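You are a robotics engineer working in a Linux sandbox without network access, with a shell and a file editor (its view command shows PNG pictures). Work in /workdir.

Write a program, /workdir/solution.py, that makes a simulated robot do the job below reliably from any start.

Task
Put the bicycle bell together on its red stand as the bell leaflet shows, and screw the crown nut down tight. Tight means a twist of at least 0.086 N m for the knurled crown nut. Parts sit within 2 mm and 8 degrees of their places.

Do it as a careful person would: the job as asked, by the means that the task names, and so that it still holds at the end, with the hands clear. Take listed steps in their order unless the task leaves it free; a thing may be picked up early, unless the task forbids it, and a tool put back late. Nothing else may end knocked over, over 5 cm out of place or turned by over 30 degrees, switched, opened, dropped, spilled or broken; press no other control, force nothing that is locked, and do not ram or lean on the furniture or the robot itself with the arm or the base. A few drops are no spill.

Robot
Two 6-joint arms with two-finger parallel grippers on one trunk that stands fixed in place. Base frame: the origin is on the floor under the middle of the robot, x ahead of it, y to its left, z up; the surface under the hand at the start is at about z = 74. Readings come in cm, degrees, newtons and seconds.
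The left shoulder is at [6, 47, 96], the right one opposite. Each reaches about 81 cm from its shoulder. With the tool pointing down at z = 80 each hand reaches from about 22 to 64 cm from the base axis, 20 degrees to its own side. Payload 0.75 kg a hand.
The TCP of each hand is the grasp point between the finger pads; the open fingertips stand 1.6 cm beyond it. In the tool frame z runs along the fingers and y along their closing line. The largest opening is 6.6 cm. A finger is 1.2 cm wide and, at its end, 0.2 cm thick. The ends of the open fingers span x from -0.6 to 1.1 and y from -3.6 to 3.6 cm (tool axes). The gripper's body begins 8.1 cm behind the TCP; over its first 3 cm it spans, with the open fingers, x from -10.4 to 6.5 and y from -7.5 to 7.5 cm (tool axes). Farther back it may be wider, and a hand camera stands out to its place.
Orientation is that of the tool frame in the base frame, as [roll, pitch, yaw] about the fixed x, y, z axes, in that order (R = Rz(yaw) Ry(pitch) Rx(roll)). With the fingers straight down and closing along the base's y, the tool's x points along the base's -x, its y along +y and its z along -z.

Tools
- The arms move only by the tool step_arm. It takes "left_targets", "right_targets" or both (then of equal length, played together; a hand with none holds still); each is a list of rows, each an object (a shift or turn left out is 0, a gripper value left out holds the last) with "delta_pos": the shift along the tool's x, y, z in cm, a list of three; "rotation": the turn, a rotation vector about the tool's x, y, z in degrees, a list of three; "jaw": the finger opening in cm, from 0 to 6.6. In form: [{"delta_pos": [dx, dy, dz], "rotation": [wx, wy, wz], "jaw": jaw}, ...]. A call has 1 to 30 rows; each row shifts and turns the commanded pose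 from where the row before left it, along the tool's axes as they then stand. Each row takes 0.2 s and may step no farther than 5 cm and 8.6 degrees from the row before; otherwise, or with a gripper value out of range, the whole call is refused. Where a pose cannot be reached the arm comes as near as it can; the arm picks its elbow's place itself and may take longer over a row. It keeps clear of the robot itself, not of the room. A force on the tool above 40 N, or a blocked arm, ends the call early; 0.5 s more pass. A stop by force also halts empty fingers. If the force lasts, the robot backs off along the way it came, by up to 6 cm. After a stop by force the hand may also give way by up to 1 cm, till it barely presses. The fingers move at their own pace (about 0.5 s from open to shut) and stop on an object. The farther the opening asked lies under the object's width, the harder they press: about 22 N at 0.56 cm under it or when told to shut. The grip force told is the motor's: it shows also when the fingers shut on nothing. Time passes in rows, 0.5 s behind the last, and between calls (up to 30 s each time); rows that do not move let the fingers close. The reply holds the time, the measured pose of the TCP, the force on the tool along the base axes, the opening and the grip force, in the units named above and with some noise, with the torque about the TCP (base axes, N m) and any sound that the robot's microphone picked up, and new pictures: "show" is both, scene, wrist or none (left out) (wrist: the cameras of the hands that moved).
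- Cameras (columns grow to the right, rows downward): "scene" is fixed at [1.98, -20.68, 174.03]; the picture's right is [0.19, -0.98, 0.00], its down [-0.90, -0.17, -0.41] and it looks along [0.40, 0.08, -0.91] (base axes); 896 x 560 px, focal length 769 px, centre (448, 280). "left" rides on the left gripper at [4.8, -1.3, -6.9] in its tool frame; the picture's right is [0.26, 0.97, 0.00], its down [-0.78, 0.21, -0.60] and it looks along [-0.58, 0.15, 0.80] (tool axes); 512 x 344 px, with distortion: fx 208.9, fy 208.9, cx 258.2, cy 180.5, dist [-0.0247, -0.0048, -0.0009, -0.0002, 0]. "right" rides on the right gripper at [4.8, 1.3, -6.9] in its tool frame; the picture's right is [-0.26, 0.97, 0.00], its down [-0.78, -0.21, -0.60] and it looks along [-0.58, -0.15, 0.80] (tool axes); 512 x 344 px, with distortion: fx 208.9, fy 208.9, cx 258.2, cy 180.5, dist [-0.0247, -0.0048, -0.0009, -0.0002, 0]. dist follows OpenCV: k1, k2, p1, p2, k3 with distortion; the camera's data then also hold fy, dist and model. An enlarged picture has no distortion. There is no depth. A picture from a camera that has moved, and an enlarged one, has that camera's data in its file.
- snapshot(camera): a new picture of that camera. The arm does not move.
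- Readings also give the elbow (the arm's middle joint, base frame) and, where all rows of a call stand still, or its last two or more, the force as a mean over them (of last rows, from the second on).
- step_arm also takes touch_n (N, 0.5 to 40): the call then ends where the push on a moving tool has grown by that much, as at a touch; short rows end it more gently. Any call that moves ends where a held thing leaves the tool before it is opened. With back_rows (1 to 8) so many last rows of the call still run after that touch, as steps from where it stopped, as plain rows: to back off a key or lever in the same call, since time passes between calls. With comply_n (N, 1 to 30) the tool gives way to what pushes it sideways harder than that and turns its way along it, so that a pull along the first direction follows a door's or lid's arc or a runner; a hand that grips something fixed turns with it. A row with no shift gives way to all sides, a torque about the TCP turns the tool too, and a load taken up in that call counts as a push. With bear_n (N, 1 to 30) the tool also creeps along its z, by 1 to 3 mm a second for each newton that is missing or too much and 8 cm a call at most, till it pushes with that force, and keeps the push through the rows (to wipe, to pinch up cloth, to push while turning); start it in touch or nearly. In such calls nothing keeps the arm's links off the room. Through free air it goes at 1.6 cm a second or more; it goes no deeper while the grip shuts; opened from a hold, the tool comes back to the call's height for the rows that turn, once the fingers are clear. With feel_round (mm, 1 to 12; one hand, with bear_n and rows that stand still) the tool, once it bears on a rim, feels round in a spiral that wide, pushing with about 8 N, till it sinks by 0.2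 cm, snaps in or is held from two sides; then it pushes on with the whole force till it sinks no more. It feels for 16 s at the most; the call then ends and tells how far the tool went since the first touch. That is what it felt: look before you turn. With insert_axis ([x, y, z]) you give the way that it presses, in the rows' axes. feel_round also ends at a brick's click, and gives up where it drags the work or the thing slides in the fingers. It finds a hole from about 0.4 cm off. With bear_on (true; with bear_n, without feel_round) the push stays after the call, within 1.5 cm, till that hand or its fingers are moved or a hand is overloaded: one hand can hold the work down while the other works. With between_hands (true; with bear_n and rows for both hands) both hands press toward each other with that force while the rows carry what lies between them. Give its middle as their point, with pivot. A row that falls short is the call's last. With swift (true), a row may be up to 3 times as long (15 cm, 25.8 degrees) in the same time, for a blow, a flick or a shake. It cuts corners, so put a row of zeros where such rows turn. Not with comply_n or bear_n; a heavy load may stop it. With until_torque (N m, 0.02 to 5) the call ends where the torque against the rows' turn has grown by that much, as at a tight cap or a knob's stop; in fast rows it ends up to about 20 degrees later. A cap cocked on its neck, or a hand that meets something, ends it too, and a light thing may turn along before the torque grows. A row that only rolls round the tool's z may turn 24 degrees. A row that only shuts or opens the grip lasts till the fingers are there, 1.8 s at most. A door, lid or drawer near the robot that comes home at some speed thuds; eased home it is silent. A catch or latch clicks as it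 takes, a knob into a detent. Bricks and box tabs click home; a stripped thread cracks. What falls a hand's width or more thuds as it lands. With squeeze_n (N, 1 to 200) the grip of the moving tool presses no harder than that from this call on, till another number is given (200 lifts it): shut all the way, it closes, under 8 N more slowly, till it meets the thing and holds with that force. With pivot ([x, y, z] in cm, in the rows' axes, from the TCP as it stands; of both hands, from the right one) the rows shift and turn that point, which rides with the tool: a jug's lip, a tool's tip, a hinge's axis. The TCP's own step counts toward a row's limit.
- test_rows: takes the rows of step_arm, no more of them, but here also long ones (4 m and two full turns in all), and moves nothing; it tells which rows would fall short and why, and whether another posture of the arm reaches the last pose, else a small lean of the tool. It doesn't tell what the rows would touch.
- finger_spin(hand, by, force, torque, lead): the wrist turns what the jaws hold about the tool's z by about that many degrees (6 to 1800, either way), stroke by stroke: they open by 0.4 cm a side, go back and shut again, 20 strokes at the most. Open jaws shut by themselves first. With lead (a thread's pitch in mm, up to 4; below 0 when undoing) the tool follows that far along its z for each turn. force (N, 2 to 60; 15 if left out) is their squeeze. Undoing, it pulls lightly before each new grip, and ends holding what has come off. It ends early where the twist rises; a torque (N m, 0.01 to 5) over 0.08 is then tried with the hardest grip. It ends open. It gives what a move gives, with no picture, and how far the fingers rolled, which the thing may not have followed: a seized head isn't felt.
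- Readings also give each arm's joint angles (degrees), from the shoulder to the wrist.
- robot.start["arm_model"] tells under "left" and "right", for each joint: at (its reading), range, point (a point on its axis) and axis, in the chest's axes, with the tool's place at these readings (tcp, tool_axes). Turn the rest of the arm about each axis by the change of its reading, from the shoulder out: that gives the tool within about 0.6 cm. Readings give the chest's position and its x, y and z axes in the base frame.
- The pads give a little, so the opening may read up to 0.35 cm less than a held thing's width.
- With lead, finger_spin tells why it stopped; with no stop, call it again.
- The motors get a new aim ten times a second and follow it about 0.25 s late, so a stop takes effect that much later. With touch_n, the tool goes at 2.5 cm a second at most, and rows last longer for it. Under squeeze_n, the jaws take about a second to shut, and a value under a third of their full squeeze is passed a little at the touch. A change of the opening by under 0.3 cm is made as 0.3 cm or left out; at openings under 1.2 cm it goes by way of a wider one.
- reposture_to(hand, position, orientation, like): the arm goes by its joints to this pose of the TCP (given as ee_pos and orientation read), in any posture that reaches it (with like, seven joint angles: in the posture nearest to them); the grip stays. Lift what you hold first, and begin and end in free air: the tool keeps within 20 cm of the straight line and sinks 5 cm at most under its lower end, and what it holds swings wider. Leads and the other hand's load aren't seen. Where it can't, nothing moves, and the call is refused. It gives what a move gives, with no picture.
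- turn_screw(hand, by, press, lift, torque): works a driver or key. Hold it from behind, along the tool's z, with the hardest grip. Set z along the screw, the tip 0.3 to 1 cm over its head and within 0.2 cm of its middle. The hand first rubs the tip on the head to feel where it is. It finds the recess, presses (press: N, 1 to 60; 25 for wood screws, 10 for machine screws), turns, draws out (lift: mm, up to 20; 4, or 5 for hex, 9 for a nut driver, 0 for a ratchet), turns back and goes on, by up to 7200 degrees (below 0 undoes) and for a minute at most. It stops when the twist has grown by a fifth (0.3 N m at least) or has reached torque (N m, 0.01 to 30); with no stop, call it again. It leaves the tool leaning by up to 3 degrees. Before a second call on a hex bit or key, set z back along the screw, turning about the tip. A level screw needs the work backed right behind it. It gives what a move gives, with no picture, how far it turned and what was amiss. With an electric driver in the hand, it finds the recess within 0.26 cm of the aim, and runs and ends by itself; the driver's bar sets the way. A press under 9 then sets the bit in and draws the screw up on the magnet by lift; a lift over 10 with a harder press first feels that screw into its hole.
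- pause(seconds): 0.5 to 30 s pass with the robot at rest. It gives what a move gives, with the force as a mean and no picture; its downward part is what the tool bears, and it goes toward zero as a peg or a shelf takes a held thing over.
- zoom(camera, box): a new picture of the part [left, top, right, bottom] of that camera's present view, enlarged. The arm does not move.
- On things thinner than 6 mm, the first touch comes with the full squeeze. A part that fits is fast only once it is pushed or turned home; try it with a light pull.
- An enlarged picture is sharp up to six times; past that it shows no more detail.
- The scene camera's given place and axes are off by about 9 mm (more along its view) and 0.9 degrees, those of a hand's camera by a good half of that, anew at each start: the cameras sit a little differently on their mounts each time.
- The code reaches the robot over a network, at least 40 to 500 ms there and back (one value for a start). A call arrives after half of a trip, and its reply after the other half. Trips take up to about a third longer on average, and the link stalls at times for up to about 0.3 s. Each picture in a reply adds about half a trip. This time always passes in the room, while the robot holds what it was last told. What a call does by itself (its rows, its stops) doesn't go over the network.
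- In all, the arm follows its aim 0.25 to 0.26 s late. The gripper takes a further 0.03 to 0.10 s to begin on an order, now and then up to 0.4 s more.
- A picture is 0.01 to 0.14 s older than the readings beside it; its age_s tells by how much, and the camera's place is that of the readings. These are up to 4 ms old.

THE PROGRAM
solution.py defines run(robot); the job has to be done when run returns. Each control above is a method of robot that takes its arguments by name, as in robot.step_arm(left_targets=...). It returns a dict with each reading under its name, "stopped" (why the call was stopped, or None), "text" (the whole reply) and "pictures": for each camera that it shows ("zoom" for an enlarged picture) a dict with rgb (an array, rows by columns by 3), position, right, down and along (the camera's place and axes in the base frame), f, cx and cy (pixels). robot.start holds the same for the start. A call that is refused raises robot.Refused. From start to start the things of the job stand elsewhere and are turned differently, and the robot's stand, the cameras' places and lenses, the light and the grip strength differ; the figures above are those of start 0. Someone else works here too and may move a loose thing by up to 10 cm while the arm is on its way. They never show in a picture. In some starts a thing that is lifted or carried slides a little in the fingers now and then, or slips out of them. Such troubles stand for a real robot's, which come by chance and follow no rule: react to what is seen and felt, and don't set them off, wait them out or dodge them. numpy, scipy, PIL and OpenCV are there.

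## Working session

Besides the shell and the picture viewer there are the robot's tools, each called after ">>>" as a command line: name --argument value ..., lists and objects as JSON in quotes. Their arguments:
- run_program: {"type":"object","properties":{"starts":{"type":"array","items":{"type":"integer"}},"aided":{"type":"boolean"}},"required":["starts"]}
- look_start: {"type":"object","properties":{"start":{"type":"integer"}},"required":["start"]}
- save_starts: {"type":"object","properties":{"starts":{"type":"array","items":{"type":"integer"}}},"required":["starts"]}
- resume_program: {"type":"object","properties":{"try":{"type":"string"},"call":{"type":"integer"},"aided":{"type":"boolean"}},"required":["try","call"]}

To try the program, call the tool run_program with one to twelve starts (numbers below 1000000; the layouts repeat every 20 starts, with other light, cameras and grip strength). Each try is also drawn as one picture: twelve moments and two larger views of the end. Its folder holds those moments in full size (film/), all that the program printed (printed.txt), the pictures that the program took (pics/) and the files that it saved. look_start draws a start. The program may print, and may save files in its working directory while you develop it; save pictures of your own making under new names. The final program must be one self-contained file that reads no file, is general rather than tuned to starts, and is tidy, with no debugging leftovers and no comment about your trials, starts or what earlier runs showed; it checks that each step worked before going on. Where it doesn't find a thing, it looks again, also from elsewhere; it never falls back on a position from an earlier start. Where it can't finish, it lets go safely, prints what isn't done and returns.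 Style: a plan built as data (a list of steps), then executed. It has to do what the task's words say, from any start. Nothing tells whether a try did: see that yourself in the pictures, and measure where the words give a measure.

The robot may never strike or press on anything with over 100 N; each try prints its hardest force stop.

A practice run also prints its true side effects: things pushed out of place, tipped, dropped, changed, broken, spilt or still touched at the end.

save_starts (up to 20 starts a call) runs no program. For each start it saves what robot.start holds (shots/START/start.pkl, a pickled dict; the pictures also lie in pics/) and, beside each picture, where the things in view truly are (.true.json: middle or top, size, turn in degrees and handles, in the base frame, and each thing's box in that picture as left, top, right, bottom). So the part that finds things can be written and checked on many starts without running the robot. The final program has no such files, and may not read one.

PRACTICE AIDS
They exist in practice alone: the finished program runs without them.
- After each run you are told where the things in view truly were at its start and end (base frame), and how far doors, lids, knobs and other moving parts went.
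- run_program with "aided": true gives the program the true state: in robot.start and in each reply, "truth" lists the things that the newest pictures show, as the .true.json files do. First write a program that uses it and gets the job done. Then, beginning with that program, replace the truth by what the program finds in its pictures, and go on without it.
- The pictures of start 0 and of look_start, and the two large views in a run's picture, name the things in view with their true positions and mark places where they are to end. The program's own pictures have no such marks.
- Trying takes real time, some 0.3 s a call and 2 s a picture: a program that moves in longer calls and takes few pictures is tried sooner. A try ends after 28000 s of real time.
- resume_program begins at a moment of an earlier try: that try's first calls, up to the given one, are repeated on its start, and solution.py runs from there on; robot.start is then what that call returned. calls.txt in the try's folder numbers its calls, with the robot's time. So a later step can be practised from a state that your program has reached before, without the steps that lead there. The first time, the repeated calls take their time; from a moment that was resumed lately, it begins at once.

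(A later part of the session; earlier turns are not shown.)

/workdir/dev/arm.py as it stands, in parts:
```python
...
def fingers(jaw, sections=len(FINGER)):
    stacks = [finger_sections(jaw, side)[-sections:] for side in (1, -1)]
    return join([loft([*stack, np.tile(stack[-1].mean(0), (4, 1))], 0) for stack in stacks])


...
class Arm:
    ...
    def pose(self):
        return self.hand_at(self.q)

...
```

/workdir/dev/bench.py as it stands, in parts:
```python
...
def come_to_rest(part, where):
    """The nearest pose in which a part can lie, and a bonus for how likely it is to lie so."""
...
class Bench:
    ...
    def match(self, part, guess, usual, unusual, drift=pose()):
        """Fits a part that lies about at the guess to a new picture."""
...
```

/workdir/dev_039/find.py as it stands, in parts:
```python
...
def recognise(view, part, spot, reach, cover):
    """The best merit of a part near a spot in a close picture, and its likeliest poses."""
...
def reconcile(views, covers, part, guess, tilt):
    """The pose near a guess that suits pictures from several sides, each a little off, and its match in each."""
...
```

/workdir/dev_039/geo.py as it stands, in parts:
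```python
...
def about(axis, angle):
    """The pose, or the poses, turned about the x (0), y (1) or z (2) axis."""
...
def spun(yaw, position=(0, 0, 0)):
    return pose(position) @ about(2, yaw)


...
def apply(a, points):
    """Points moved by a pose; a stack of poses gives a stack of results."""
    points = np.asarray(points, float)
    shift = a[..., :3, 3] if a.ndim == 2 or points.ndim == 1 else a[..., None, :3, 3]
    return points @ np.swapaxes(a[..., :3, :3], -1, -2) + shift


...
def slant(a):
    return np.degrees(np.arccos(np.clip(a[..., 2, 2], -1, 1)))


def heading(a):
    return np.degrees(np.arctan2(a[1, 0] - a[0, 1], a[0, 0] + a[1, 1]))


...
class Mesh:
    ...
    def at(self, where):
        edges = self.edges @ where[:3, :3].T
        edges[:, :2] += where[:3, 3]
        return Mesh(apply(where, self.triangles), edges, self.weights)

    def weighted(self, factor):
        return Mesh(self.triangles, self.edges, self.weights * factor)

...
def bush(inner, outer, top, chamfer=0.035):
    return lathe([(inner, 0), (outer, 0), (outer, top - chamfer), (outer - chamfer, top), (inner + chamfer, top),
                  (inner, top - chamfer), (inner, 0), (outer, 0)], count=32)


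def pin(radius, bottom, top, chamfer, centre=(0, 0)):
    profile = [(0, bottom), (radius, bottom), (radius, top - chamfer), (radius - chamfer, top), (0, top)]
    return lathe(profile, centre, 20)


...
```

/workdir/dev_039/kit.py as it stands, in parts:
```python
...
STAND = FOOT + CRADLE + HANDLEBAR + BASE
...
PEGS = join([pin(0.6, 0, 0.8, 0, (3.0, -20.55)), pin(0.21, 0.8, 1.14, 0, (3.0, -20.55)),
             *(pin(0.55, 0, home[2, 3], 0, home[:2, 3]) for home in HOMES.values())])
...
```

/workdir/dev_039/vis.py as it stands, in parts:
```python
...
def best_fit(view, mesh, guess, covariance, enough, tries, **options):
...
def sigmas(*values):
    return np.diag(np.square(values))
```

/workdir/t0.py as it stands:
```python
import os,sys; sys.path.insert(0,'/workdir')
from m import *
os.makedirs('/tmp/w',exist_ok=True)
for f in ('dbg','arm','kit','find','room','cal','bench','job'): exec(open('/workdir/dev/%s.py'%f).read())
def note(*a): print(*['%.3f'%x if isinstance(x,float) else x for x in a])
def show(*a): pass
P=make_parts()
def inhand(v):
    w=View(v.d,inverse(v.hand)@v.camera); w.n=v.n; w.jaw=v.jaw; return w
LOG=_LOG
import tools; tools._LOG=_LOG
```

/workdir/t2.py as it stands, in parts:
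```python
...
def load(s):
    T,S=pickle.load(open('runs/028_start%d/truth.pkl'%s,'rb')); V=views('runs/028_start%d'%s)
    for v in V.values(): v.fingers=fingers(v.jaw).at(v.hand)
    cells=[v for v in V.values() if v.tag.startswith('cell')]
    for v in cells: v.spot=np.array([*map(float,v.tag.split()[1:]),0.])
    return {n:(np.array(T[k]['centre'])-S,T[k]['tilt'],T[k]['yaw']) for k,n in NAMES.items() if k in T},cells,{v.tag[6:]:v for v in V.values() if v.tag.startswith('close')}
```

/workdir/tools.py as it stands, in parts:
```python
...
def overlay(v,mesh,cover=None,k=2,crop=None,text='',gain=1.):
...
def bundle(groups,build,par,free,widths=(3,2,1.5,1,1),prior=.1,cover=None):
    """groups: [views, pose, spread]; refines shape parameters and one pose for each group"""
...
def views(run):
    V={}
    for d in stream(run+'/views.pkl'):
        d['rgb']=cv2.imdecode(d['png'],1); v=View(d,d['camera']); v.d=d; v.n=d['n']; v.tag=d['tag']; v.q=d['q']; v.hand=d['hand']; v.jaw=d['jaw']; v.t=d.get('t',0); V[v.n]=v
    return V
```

```bash
cd /workdir && cat raw.py sh.py sidx.py; df -h /workdir | tail -1; du -sh runs
```

```text
# raw views by time: raw.py run t0 t1 [cols] [w]
import sys,pickle,cv2,numpy as np
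run,t0,t1=sys.argv[1],float(sys.argv[2]),float(sys.argv[3]); cols=int(sys.argv[4]) if len(sys.argv)>4 else 3; w=int(sys.argv[5]) if len(sys.argv)>5 else 512
f=open('runs/%s/views.pkl'%run,'rb'); ims=[]
while True:
    try: d=pickle.load(f)
    except EOFError: break
    if t0<=d['t']<=t1:
        im=cv2.imdecode(d['png'],1)[:,:,::-1]; im=(255*(im/255.)**.75).astype(np.uint8); im=cv2.resize(im,(w,w*346//512),interpolation=cv2.INTER_CUBIC)
        cv2.putText(im,'%d t%d'%(d['n'],d['t']),(4,im.shape[0]-6),0,.5,(255,255,0),1,cv2.LINE_AA); ims.append(im)
ims+=[np.zeros_like(ims[0])]*(-len(ims)%cols)
cv2.imwrite('pics/b.png',np.vstack([np.hstack(ims[i:i+cols]) for i in range(0,len(ims),cols)]))
# sheet of a run's s###.jpg overlays: sh.py run first last [cols] [scale]
import sys,cv2,numpy as np,glob
run=sys.argv[1]; F=sorted(glob.glob('runs/%s/s[0-9][0-9][0-9].jpg'%run))
idx=[]
for a in sys.argv[2].split(','):
    if '-' in a[1:]: i,j=a.split('-'); idx+=range(int(i),int(j)+1)
    else: idx.append(int(a))
cols=int(sys.argv[3]) if len(sys.argv)>3 else 4; w=int(sys.argv[4]) if len(sys.argv)>4 else 480
ims=[]
for i in idx:
    if i>len(F): break
    im=cv2.imread(F[i-1 if i>0 else i]); im=(255*(im/255.)**.75).astype(np.uint8); im=cv2.resize(im,(w,w*346//512),interpolation=cv2.INTER_AREA)
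    cv2.putText(im,'s%d'%i,(4,im.shape[0]-6),0,.5,(255,255,0),1,cv2.LINE_AA); ims.append(im)
ims+=[np.zeros_like(ims[0])]*(-len(ims)%cols)
cv2.imwrite('pics/a.png',np.vstack([np.hstack(ims[i:i+cols]) for i in range(0,len(ims),cols)])); print(len(F))
# index of the overlay pictures by time: sidx.py run t0 t1 -> numbers
import sys,re
run,t0,t1=sys.argv[1],int(sys.argv[2]),int(sys.argv[3])
import pickle,glob,os
n=0;out=[]
for l in open('runs/%s/log.txt'%run):
    m=re.match(r'\[(\d+) \d+\] +(\S+)',l)
    if not m: continue
    t,k=int(m[1]),m[2]
    c={'look':1,'held':1,'drift':1,'EXAMINE':2}.get(k,0)
    out+= [t]*c
F=len(glob.glob('runs/%s/s[0-9][0-9][0-9].jpg'%run)); off=F-len(out)
print(','.join(str(i+1+off) for i,t in enumerate(out) if t0<=t<=t1))
/dev/vda        252G   12G   70G  15% /
10G	runs
```

```bash
cd /workdir && export OMP_NUM_THREADS=1 OPENBLAS_NUM_THREADS=1 && python3 raw.py 041_start809 1895 2150 4 480 && python3 -c "
import cv2; print(cv2.imread('pics/b.png').shape)"; sed -n 176,260p runs/041_start809/log.txt | cut -c1-200
```

```text
(1944, 1920, 3)
[1849 242] ===== spring
[1849 242] way spring seat 25.000
[1849 244] way spring rest 13.205 right tilt 84 [-11.218   1.827]
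[1865 244] pick spring right q [  58.   36.   89.    8.   56. -128.] w 2.700 tool z [-0.    -0.995  0.105] y [-1.  0.  0.]
[1865 244] look spring 0.21/0.22 n152 [ 0.084  0.04   0.003  0.187 -0.276 -0.239]
[1871 245] look spring 0.23/0.25 n179 [-0.019  0.016  0.017 -0.063  0.19  -0.065]
[1877 245]    settled 3 slides left 3 aims 1 s 5 [-0.043  0.002 -0.021 -0.203  0.057 -0.015]
[1880 245] gripped spring 2.670 9.700 [ 0.033 -0.025 -0.004  0.023  0.024  0.004]
[1885 245] held spring 0.35/0.40 n172 d0.06 [-0.07   0.004 -0.044  0.054 -3.08   0.04 ] jaw 2.670
[1885 245] way spring rest 14.002 right tilt 84 [-11.159   2.228]
[1901 245]    settled 3 slides left 1 aims 1 s 5 [-0.004  0.017 -0.006 -0.001 -0.122 -0.011]
[1903 245] released 3.060 [ 0.011 -0.003  0.035  0.025  0.009 -0.019]
[1919 249] EXAMINE spring merits [0.451 0.447] score 0.429 [-10.908   1.86    0.34 ] tilt 103 yaw 34 low 0.00 sights 0.48 | 8.3 t103 z0.00, 6.1 t77 z0.18, 4.6 t103 z0.00, 3.7 t105 z0.01, 3.2 t76 z0.39
[1919 249]       truth return spring [-10.9   1.8   0.3] yaw 35.000 tilt 106
[1919 249] way spring seat 25.000
[1919 250] way spring rest 14.158 right tilt 84 [-11.263   1.91 ]
[1931 250] pick spring right q [ 56.  44.  74.  11.  61. -66.] w 2.700 tool z [-0.    -0.995  0.105] y [-1.  0.  0.]
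[1931 251] look spring 0.35/0.46 n150 [-0.023 -0.002  0.046 11.578  6.534 -0.311]
[1937 251] look spring 0.25/0.26 n178 [ 0.026  0.021 -0.031  0.272  0.804  0.102]
[1941 251]    settled 1 slides left 3 aims 0 s 2 [-0.057 -0.02   0.012  0.124 -0.019  0.117]
[1944 251] gripped spring 2.670 9.200 [ 0.    -0.024 -0.002  0.192  0.293  0.057]
[1949 251] held spring 0.37/0.38 n178 [ 0.006 -0.048 -0.037  0.283  2.438 -1.113] jaw 2.670
[1949 252] way spring rest 13.993 right tilt 84 [-11.242   5.864]
[1966 252]    settled 3 slides left 1 aims 1 s 4 [ 0.027 -0.106  0.03  -0.158  0.112  0.009]
[1968 252] released 3.210 [ 0.     0.001  0.009  0.003 -0.002 -0.   ]
[1983 256] EXAMINE spring merits [0.456 0.528] score 0.321 [-10.895   6.178   0.348] tilt 102 yaw 120 low 0.00 sights 0.55 | 5.2 t102 z0.00, 5.1 t103 z0.00, 5.1 t103 z0.00, 4.6 t107 z0.00, 3.7 t79 z0.
[1983 256]       truth return spring [-10.9   6.1   0.3] yaw 120.000 tilt 106
[1983 256] way spring seat 25.000
[1983 257] way spring rest 10.469 left tilt 42 [-10.912   6.165]
[2004 257] pick spring left q [-54.  46.  71. -15.  63. -76.] w 2.700 tool z [-0. -1.  0.] y [ 1. -0.  0.]
[2004 257] look spring 0.39/0.39 n158 [-0.03  -0.098 -0.005  1.514 -1.824  0.   ]
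[2009 258] look spring 0.39/0.37 n186 [ 0.037 -0.008  0.001  0.106 -0.749 -0.007]
[2013 258]    settled 1 slides left 3 aims 0 s 1 [-0.002 -0.022  0.021  0.055  0.064  0.128]
[2016 258] gripped spring 2.640 9.100 [-0.029 -0.017 -0.027 -0.014 -0.001  0.09 ]
[2021 258] held spring 0.40/0.42 n185 [-0.099  0.013 -0.043  2.746  1.632 -2.676] jaw 2.640
[2021 258] way spring rest 13.991 left tilt 72 [-11.241   5.889]
[2037 258]    settled 4 slides left 1 aims 1 s 7 [ 0.014  0.034  0.044 -0.056 -0.107  0.091]
[2039 258] released 3.150 [-0.002  0.014  0.009 -0.001 -0.002 -0.004]
[2053 262] EXAMINE spring merits [0.501 0.525] score 0.357 [-11.074   5.94    0.328] tilt 122 yaw 111 low 0.03 sights 0.52 | 6.4 t122 z0.03, 6.4 t122 z0.00, 5.4 t142 z0.00, 5.2 t148 z0.00, 4.9 t142 z0
[2053 262]       truth return spring [-11.    6.    0.3] yaw 112.000 tilt 106
[2053 262] way spring seat 25.000
[2053 264] way spring rest 23.326 left tilt 96 [-11.271   3.939]
[2067 264] pick spring left q [-52.  41.  82. -23.  49.  29.] w 0.520 tool z [-0.208 -0.93   0.302] y [0.    0.309 0.951]
[2067 264] look spring 0.23/0.48 n155 [  0.047   0.013   0.111  10.438 -19.896  -0.478]
[2067 264] SETBACK fit the spring the spring has moved
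[2075 264] ===== spring
[2075 264] way spring seat 25.000
[2075 264] way spring rest 9.848 left tilt 36 [-10.94    4.153]
[2082 265] pick spring left q [-53.  50.  64. -17.  72. -68.] w 2.700 tool z [-0.    -0.995 -0.105] y [ 1. -0.  0.]
[2082 265] look spring 0.36/0.38 n154 [ 0.03   0.023 -0.032 -0.295 -0.75   0.507]
[2088 265] look spring 0.35/0.35 n181 [ 0.002  0.001 -0.02  -0.196 -0.244 -0.138]
[2091 265]    settled 1 slides left 3 aims 0 s 2 [ 0.022  0.013 -0.018  0.169 -0.086  0.197]
[2094 265] gripped spring 2.670 8.900 [-0.001  0.005 -0.003 -0.058  0.028  0.063]
[2099 265] held spring 0.37/0.38 n178 [-0.011  0.    -0.003  0.254 -0.482 -0.16 ] jaw 2.670
[2099 265] way spring rest 10.847 left tilt 42 [-10.932   2.174]
[2120 266]    settled 3 slides left 1 aims 1 s 4 [-0.055  0.004 -0.023  0.228 -0.072 -0.09 ]
[2122 266] released 3.060 [-0.017  0.02  -0.006 -0.012  0.003 -0.092]
[2143 270] EXAMINE spring merits [0.491 0.512] score 0.516 [-10.954   2.401   0.279] tilt 0 yaw 156 low 0.00 sights 0.54 | 11.8 t0 z0.00, 11.7 t0 z0.00, 11.7 t0 z0.00, 11.2 t0 z0.00, 10.4 t5 z0.00,
[2143 270]       truth return spring [-10.9   2.5   0.3] yaw -23.000 tilt 0
[2143 273] way spring seat 4.200 right tilt 6 [-0.132 -1.629]
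[2167 273] pick spring right q [ 61.  50.  61.  -3.  74. -87.] w 0.520 tool z [-0.105  0.104 -0.989] y [0.    0.995 0.105]
[2167 273] look spring 0.44/0.45 n196 [ 0.013  0.139 -0.023 -0.018 -0.105  0.027]
[2172 273] look spring 0.36/0.37 n222 [-0.01   0.037 -0.008  0.015 -0.012  0.089]
[2176 273]    settled 1 slides left 3 aims 0 s 2 [-0.     0.058  0.029  0.096 -0.177 -0.038]
[2179 273] gripped spring 0.480 10.300 [-0.061  0.078 -0.065 -0.058 -0.123 -0.294]
[2184 273] held spring 0.49/0.51 n158 [-0.041  0.027 -0.021  0.407 -1.754  0.249] jaw 0.480
[2184 273] way spring seat 2.433 right tilt 6 [-0.132 -1.629]
[2198 275] drift 0.59/0.58 n607 [ 0.012 -0.027  0.042  0.037  0.142  0.049]
[2198 275] held spring 0.51/0.52 n157 [ 0.004  0.022  0.009 -0.359 -0.63   0.803] jaw 0.480
[2198 275] hover q [40. 48. 56. 19. 75. 40.] oblique 21 release 0.080 0.663 moved 0.047
[2202 275]    settled 1 slides left 3 aims 0 s 1 [-0.037 -0.009  0.011  0.025 -0.098  0.189]
[2202 276] drift 0.60/0.59 n528 [ 0.017 -0.     0.044  0.069  0.147 -0.017]
[2202 276] held spring 0.42/0.47 n155 [-0.026 -0.022  0.006  0.43   0.376 -0.906] jaw 0.480
[2202 276] above [ 0.058 -0.036 -0.027]
[2235 276]    settled 16 slides left 0 aims 3 s 30 [-0.007 -0.008 -0.039  0.458 -0.475 -0.959]
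[2235 277] drift 0.56/0.56 n584 [ 0.009 -0.025  0.025  0.048  0.169  0.023]
[2235 277] held spring 0.42/0.45 n158 [-0.002 -0.004  0.02   0.745  0.826 -0.047] jaw 0.480
[2235 277] engaged [0.011 0.03  0.037]
[2244 277]    settled 4 slides left 1 aims 1 s 7 [-0.067 -0.022  0.057 -0.297  0.069  0.07 ]
[2246 277] released 0.930 [-0.044  0.025  0.05   0.066 -0.047  0.24 ]
[2255 278] drift 0.60/0.62 n763 [ 0.03  -0.068  0.016  0.079  0.082  0.129]
[2255 279] look spring 0.32/0.35 n180 [-0.009 -0.008 -0.003  0.415  0.536 -0.233]
[2255 279] INSPECT spring [-0.012 -0.006 -0.003  0.417  0.535 -0.233]
[2255 279]       truth return spring [-0.1 -1.7  6.8] yaw -180.000 tilt 5
[2255 279] ## step 6 calls None
```

View /workdir/pics/b.png

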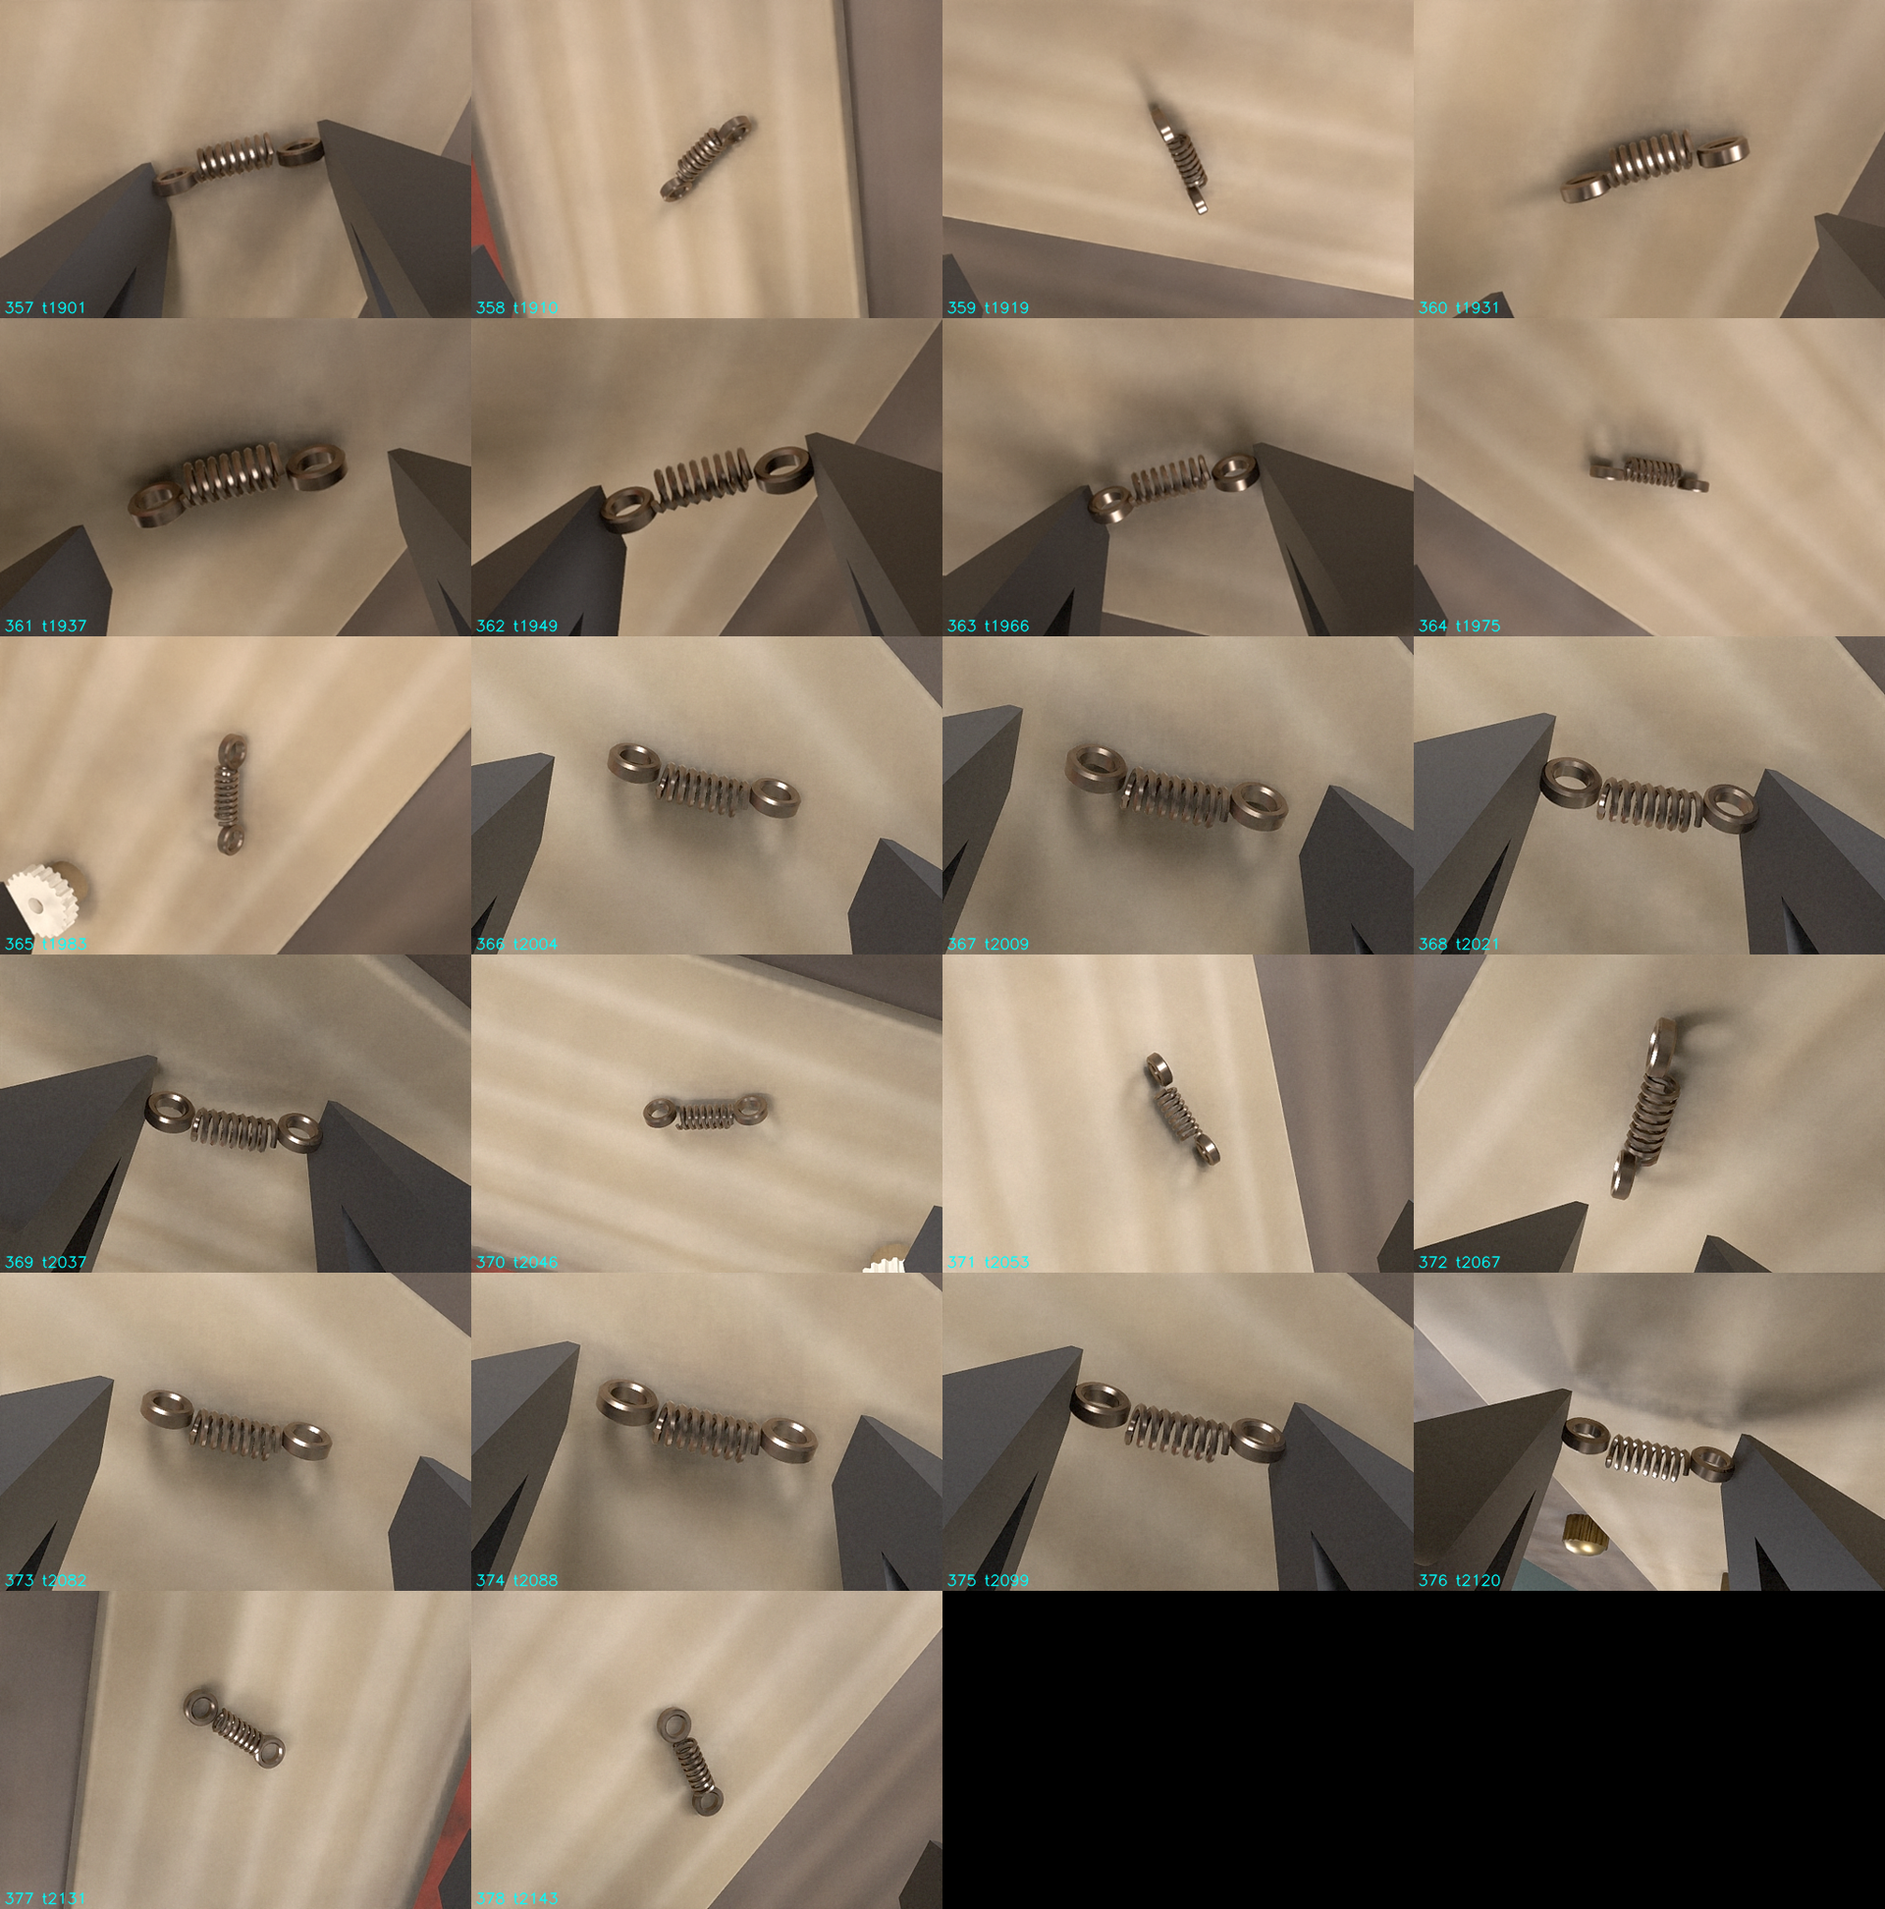

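```bash
cd /workdir && export OMP_NUM_THREADS=1 OPENBLAS_NUM_THREADS=1 && cat > sp1.py <<'E'
from t0 import *
V=views('runs/041_start809')
ims=[]
for n in (361,362,368,372,374,375,381,382,385):
    v=V[n]; print(n,v.tag,v.t,v.f,v.size)
    ims.append(v)
import itertools
out=[]
for v in ims:
    g=cv2.cvtColor(v.rgb,cv2.COLOR_RGB2BGR); g=(255*(g/255.)**.7).astype(np.uint8)
    g=cv2.getRectSubPix(g,(320,216),(256.,172.))
    out.append(cv2.resize(g,None,fx=2,fy=2,interpolation=cv2.INTER_CUBIC))
cv2.imwrite('pics/b.png',np.vstack([np.hstack(out[i:i+3]) for i in (0,3,6)]))
E
python3 sp1.py
```

```text
361 pick spring 1937.8 858.0 [512 346]
362 pick spring 1949.5 816.8 [512 346]
368 pick spring 2021.2 828.1 [512 346]
372 pick spring 2067.3 880.6 [512 346]
374 pick spring 2088.2 885.4 [512 346]
375 pick spring 2099.5 831.7 [512 346]
381 pick spring 2184.5 851.0 [512 346]
382 insert spring 2198.0 533.3 [512 346]
385 insert spring 2202.5 850.3 [512 346]
```

View /workdir/pics/b.png

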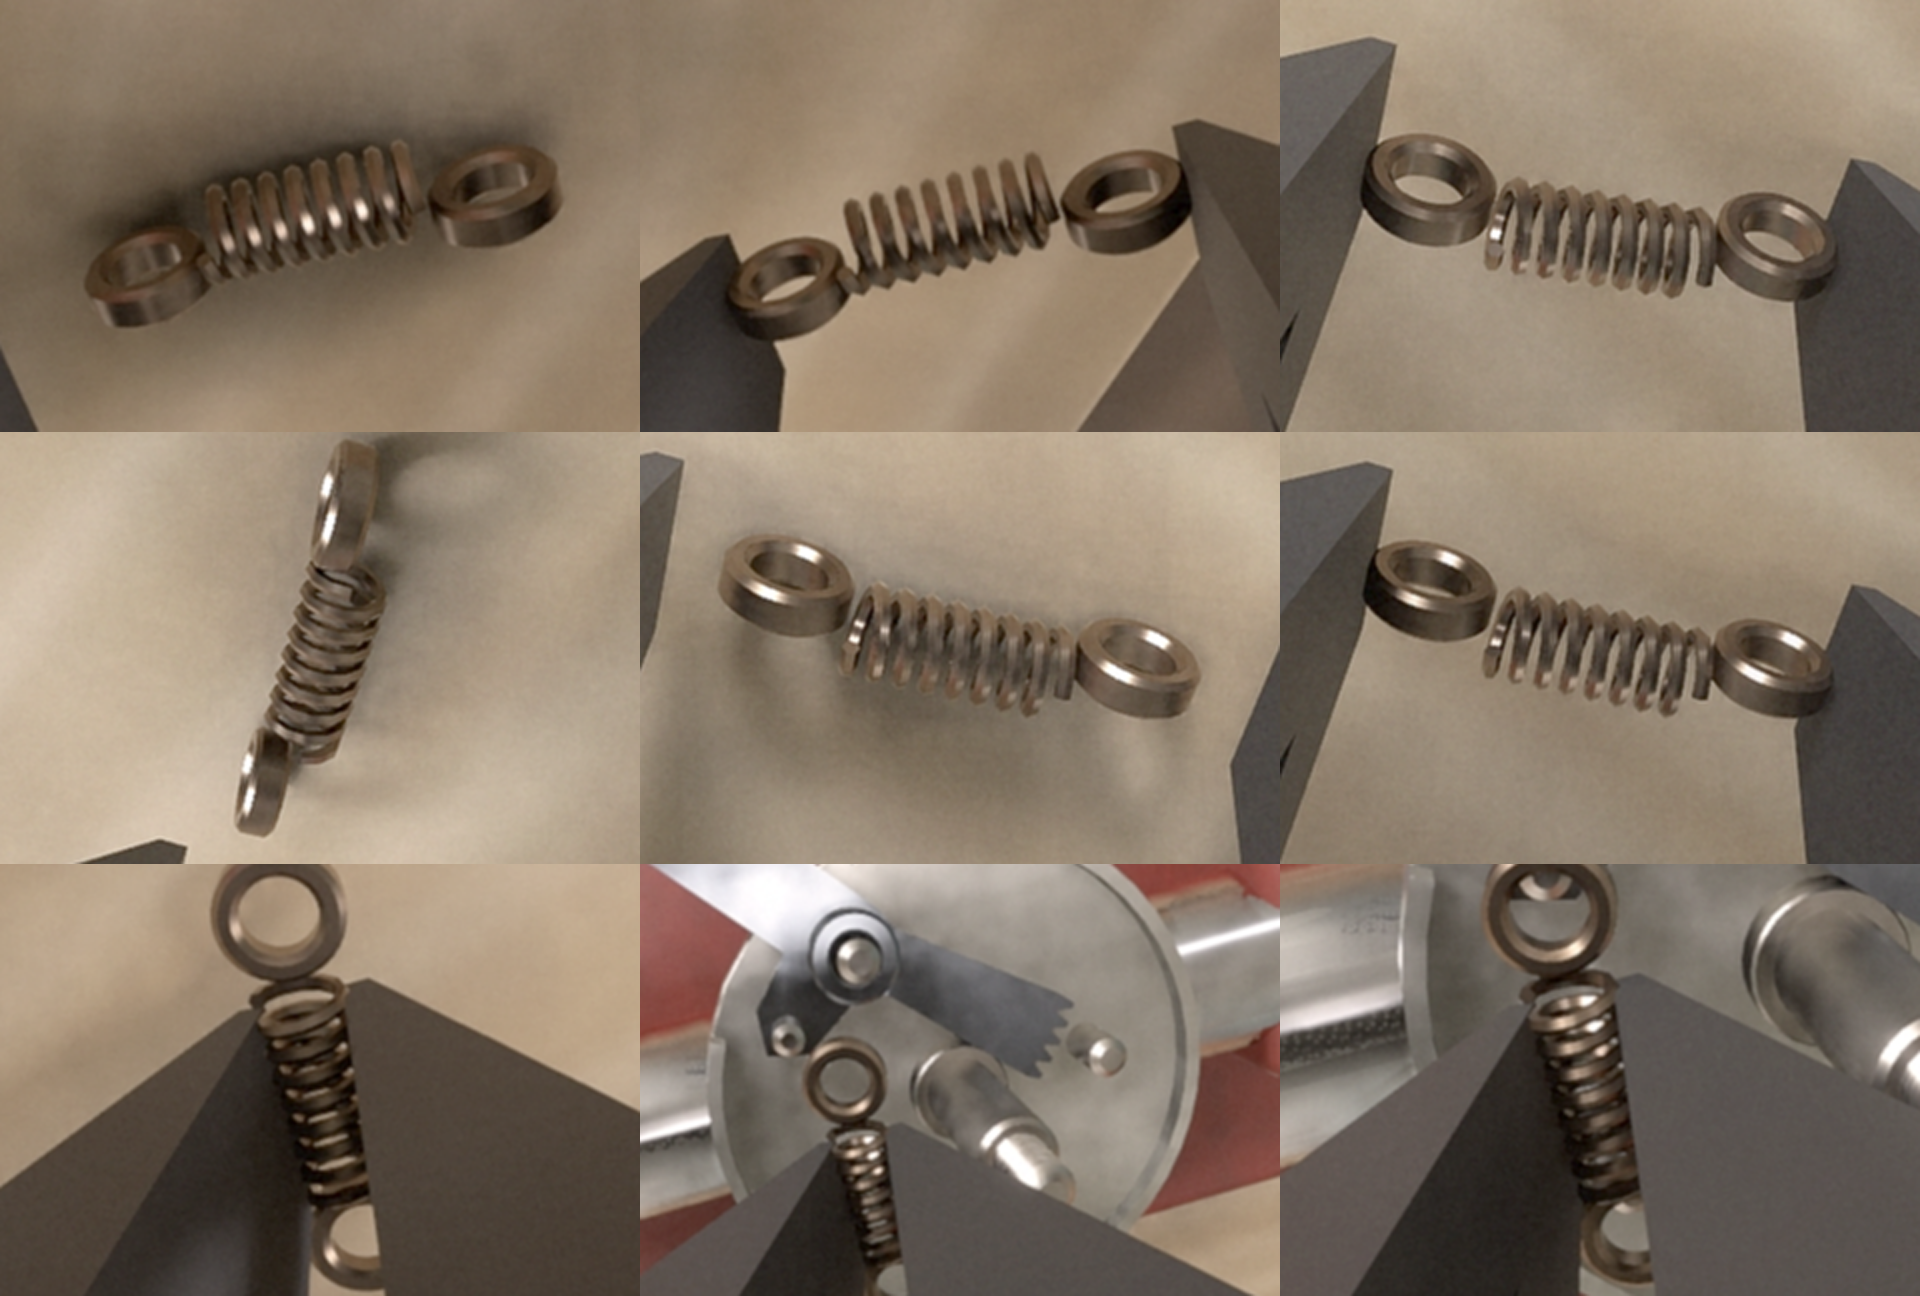

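```bash
cd /workdir && export OMP_NUM_THREADS=1 OPENBLAS_NUM_THREADS=1 && cat > sp2.py <<'E'
from t0 import *
V=views('runs/041_start809')
sp=P['spring']
def offline_examine(part,vs,spot,reach=1.0,extra=None):
    covers=[fingers(v.jaw).at(v.hand)+STAND+PEGS if extra is None else fingers(v.jaw).at(v.hand)+STAND+PEGS+extra for v in vs]
    merits,options=[],[]
    for order in (slice(None), slice(None, None, -1)):
        merit, guesses = recognise(vs[order][0], part, spot, reach, covers[order][0])
        merits.append(merit)
        upright = [spun(heading(guess), apply(guess, part.middle)) @ pose(-part.middle) for guess in guesses if slant(guess) < 25]
        for guess, tilt in [(guess, 6) for guess in guesses] + [(guess, 0.05) for guess in upright[:1]]:
            where, matches = reconcile(vs[order], covers[order], part, guess, tilt)
            where, bonus = come_to_rest(part, where)
            options.append((sum(map(rating, matches)) * (1 + bonus), min(match.score for match in matches), where))
    r, score, where = max(options, key=lambda option: option[0])
    return merits,score,where,r
if __name__=='__main__':
    G=[]
    for pair,close in (((358,359),(360,361)),((364,365),(366,367)),((370,371),(372,373,374)),((377,378),(379,380))):
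        vs=[V[n] for n in pair]; spot=np.array(vs[0].tag.split()[-3:],float)
        m,s,T,r=offline_examine(sp,vs,spot); print(m,s,slant(T),heading(T))
        for n in close+pair:
            v=V[n]; M=best_fit(v,sp.mesh,T,sigmas(.1,.1,.1,8,8,3),.9,5,cover=fingers(v.jaw).at(v.hand),pivot=apply(T,sp.middle))
            print(n,M.score,slant(M.pose)); G.append((n,M.pose))
    pickle.dump(G,open('/tmp/w/spG.pkl','wb'))
    ims=[overlay(V[n],sp.mesh.at(T),k=2,crop=(480,400),text=str(n),gain=1.3) for n,T in G[:16]]
    cv2.imwrite('pics/b.png',np.vstack([np.hstack(ims[i:i+4]) for i in range(0,16,4)]))
E
python3 sp2.py
```

```text
[np.float64(0.450516397794632), np.float64(0.45570359704448055)] 0.39434261469010823 104.0427661629037 34.564972214502575
360 0.3480612772979135 104.96311407786159
361 0.24931570435012937 116.78809798145576
358 0.42095243990003833 102.63683125881116
359 0.5976941626259162 102.85377892097294
[np.float64(0.4591903446767759), np.float64(0.5275890915196008)] 0.31981774438195837 102.10434697161034 119.97320458899371
366 0.39198585368855937 99.12745232021477
367 0.37149954694239296 98.66988845650896
364 0.4504958949019317 103.5761469521557
365 0.42080115725336187 98.54882975984808
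[np.float64(0.4925622735583956), np.float64(0.5285972457760417)] 0.3671710343676634 122.4786732382779 110.62388610748768
372 0.4672654103912966 100.3210981271537
373 0.34547426223783134 110.71634835440837
374 0.3567433481868722 110.67508701053256
370 0.375162652792364 124.92193117255954
371 0.46494199115571455 118.58858320016994
[np.float64(0.48193428800512017), np.float64(0.5093462638268853)] 0.5151400250769699 0.0 156.98397213008928
379 0.44591613303673144 2.0622799686727955
380 0.3808818255162644 5.397121317170251
377 0.5192401836708946 2.3784716693676344
378 0.5788733077931841 1.093023624541588
```

View /workdir/pics/b.png

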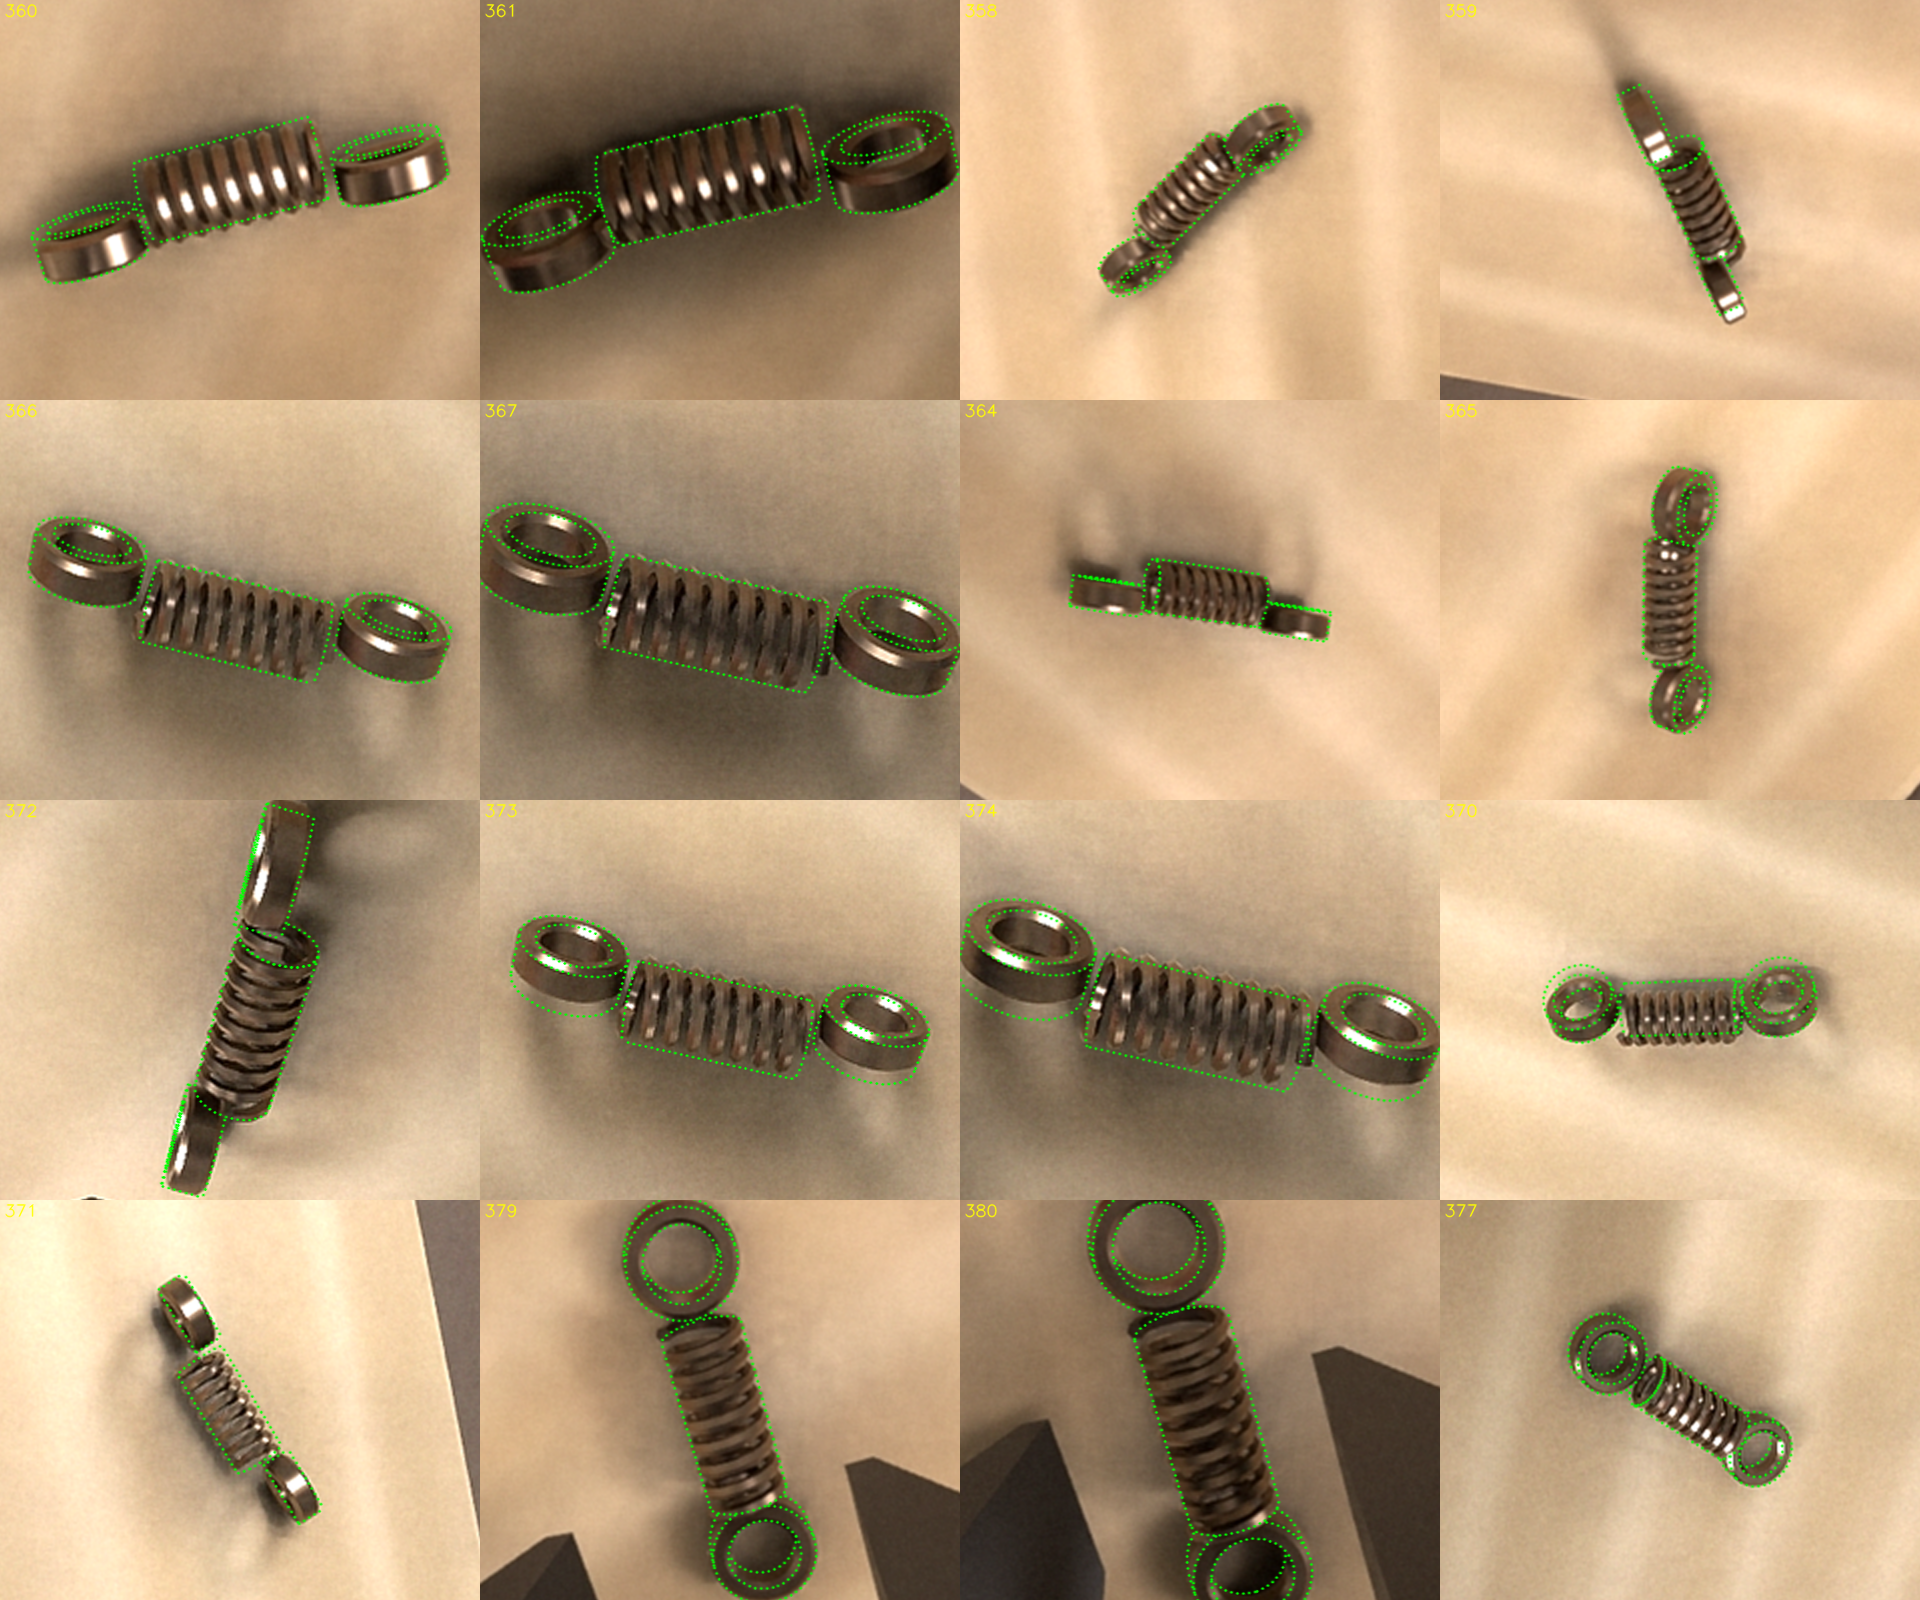

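```bash
cd /workdir && export OMP_NUM_THREADS=1 OPENBLAS_NUM_THREADS=1 && cat > sp3.py <<'E'
from t0 import *
V=views('runs/041_start809')
G=dict(pickle.load(open('/tmp/w/spG.pkl','rb')))
def eyes(p):
    e=bush(p['ri'],p['ro'],p['h'],p['c'])
    return e.at(pose((-p['x'],0,0)))+e.at(pose((p['x'],0,0)))
par=dict(ri=.235,ro=.35,h=.24,c=.03,x=1.0)
cov=lambda v:fingers(v.jaw).at(v.hand)
def coil(p,w=.3): return pin(0.26, -0.57, 0.57, 0).at(pose((0, 0, 0.3)) @ about(1, 90)).weighted(np.array([w, 0]))
M=eyes(par)+coil(par,.1)
groups=[]
for n in (360,361,366,367,372,373,374,379,380,359,358,365,371,377):
    v=V[n]; m=best_fit(v,M,G[n],sigmas(.05,.05,.05,8,8,2),.9,6,cover=cov(v),pivot=apply(G[n],(0,0,.15)))
    print(n,round(m.score,2),round(slant(m.pose)))
    groups.append([[v],m.pose,np.array([.03,.03,.03,3,3,1.]),n])
par=bundle(groups,lambda p:eyes(p)+coil(p,.01),par,['ri','ro','h','c'],widths=(2,1.5,1.2,1,1,1),cover=cov)
print([round(slant(g[1])) for g in groups])
pickle.dump((par,[(g[3],g[1]) for g in groups]),open('/tmp/w/spG2.pkl','wb'))
ims=[overlay(V[g[3]],(eyes(par)+coil(par)).at(g[1]),k=2,crop=(480,400),text=str(g[3]),gain=1.3) for g in groups[:12]]
cv2.imwrite('pics/b.png',np.vstack([np.hstack(ims[i:i+4]) for i in range(0,12,4)]))
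E
python3 sp3.py
```

```text
360 0.51 112
361 0.31 111
366 0.51 107
367 0.5 107
372 0.49 106
373 0.49 108
374 0.47 107
379 0.39 3
380 0.36 4
359 0.66 104
358 0.5 107
365 0.51 106
371 0.51 108
377 0.47 3
ri=0.247(0), ro=0.351(0), h=0.223(1), c=0.006(1)
[112, 112, 107, 105, 106, 106, 107, 5, 5, 104, 108, 106, 107, 8]
```

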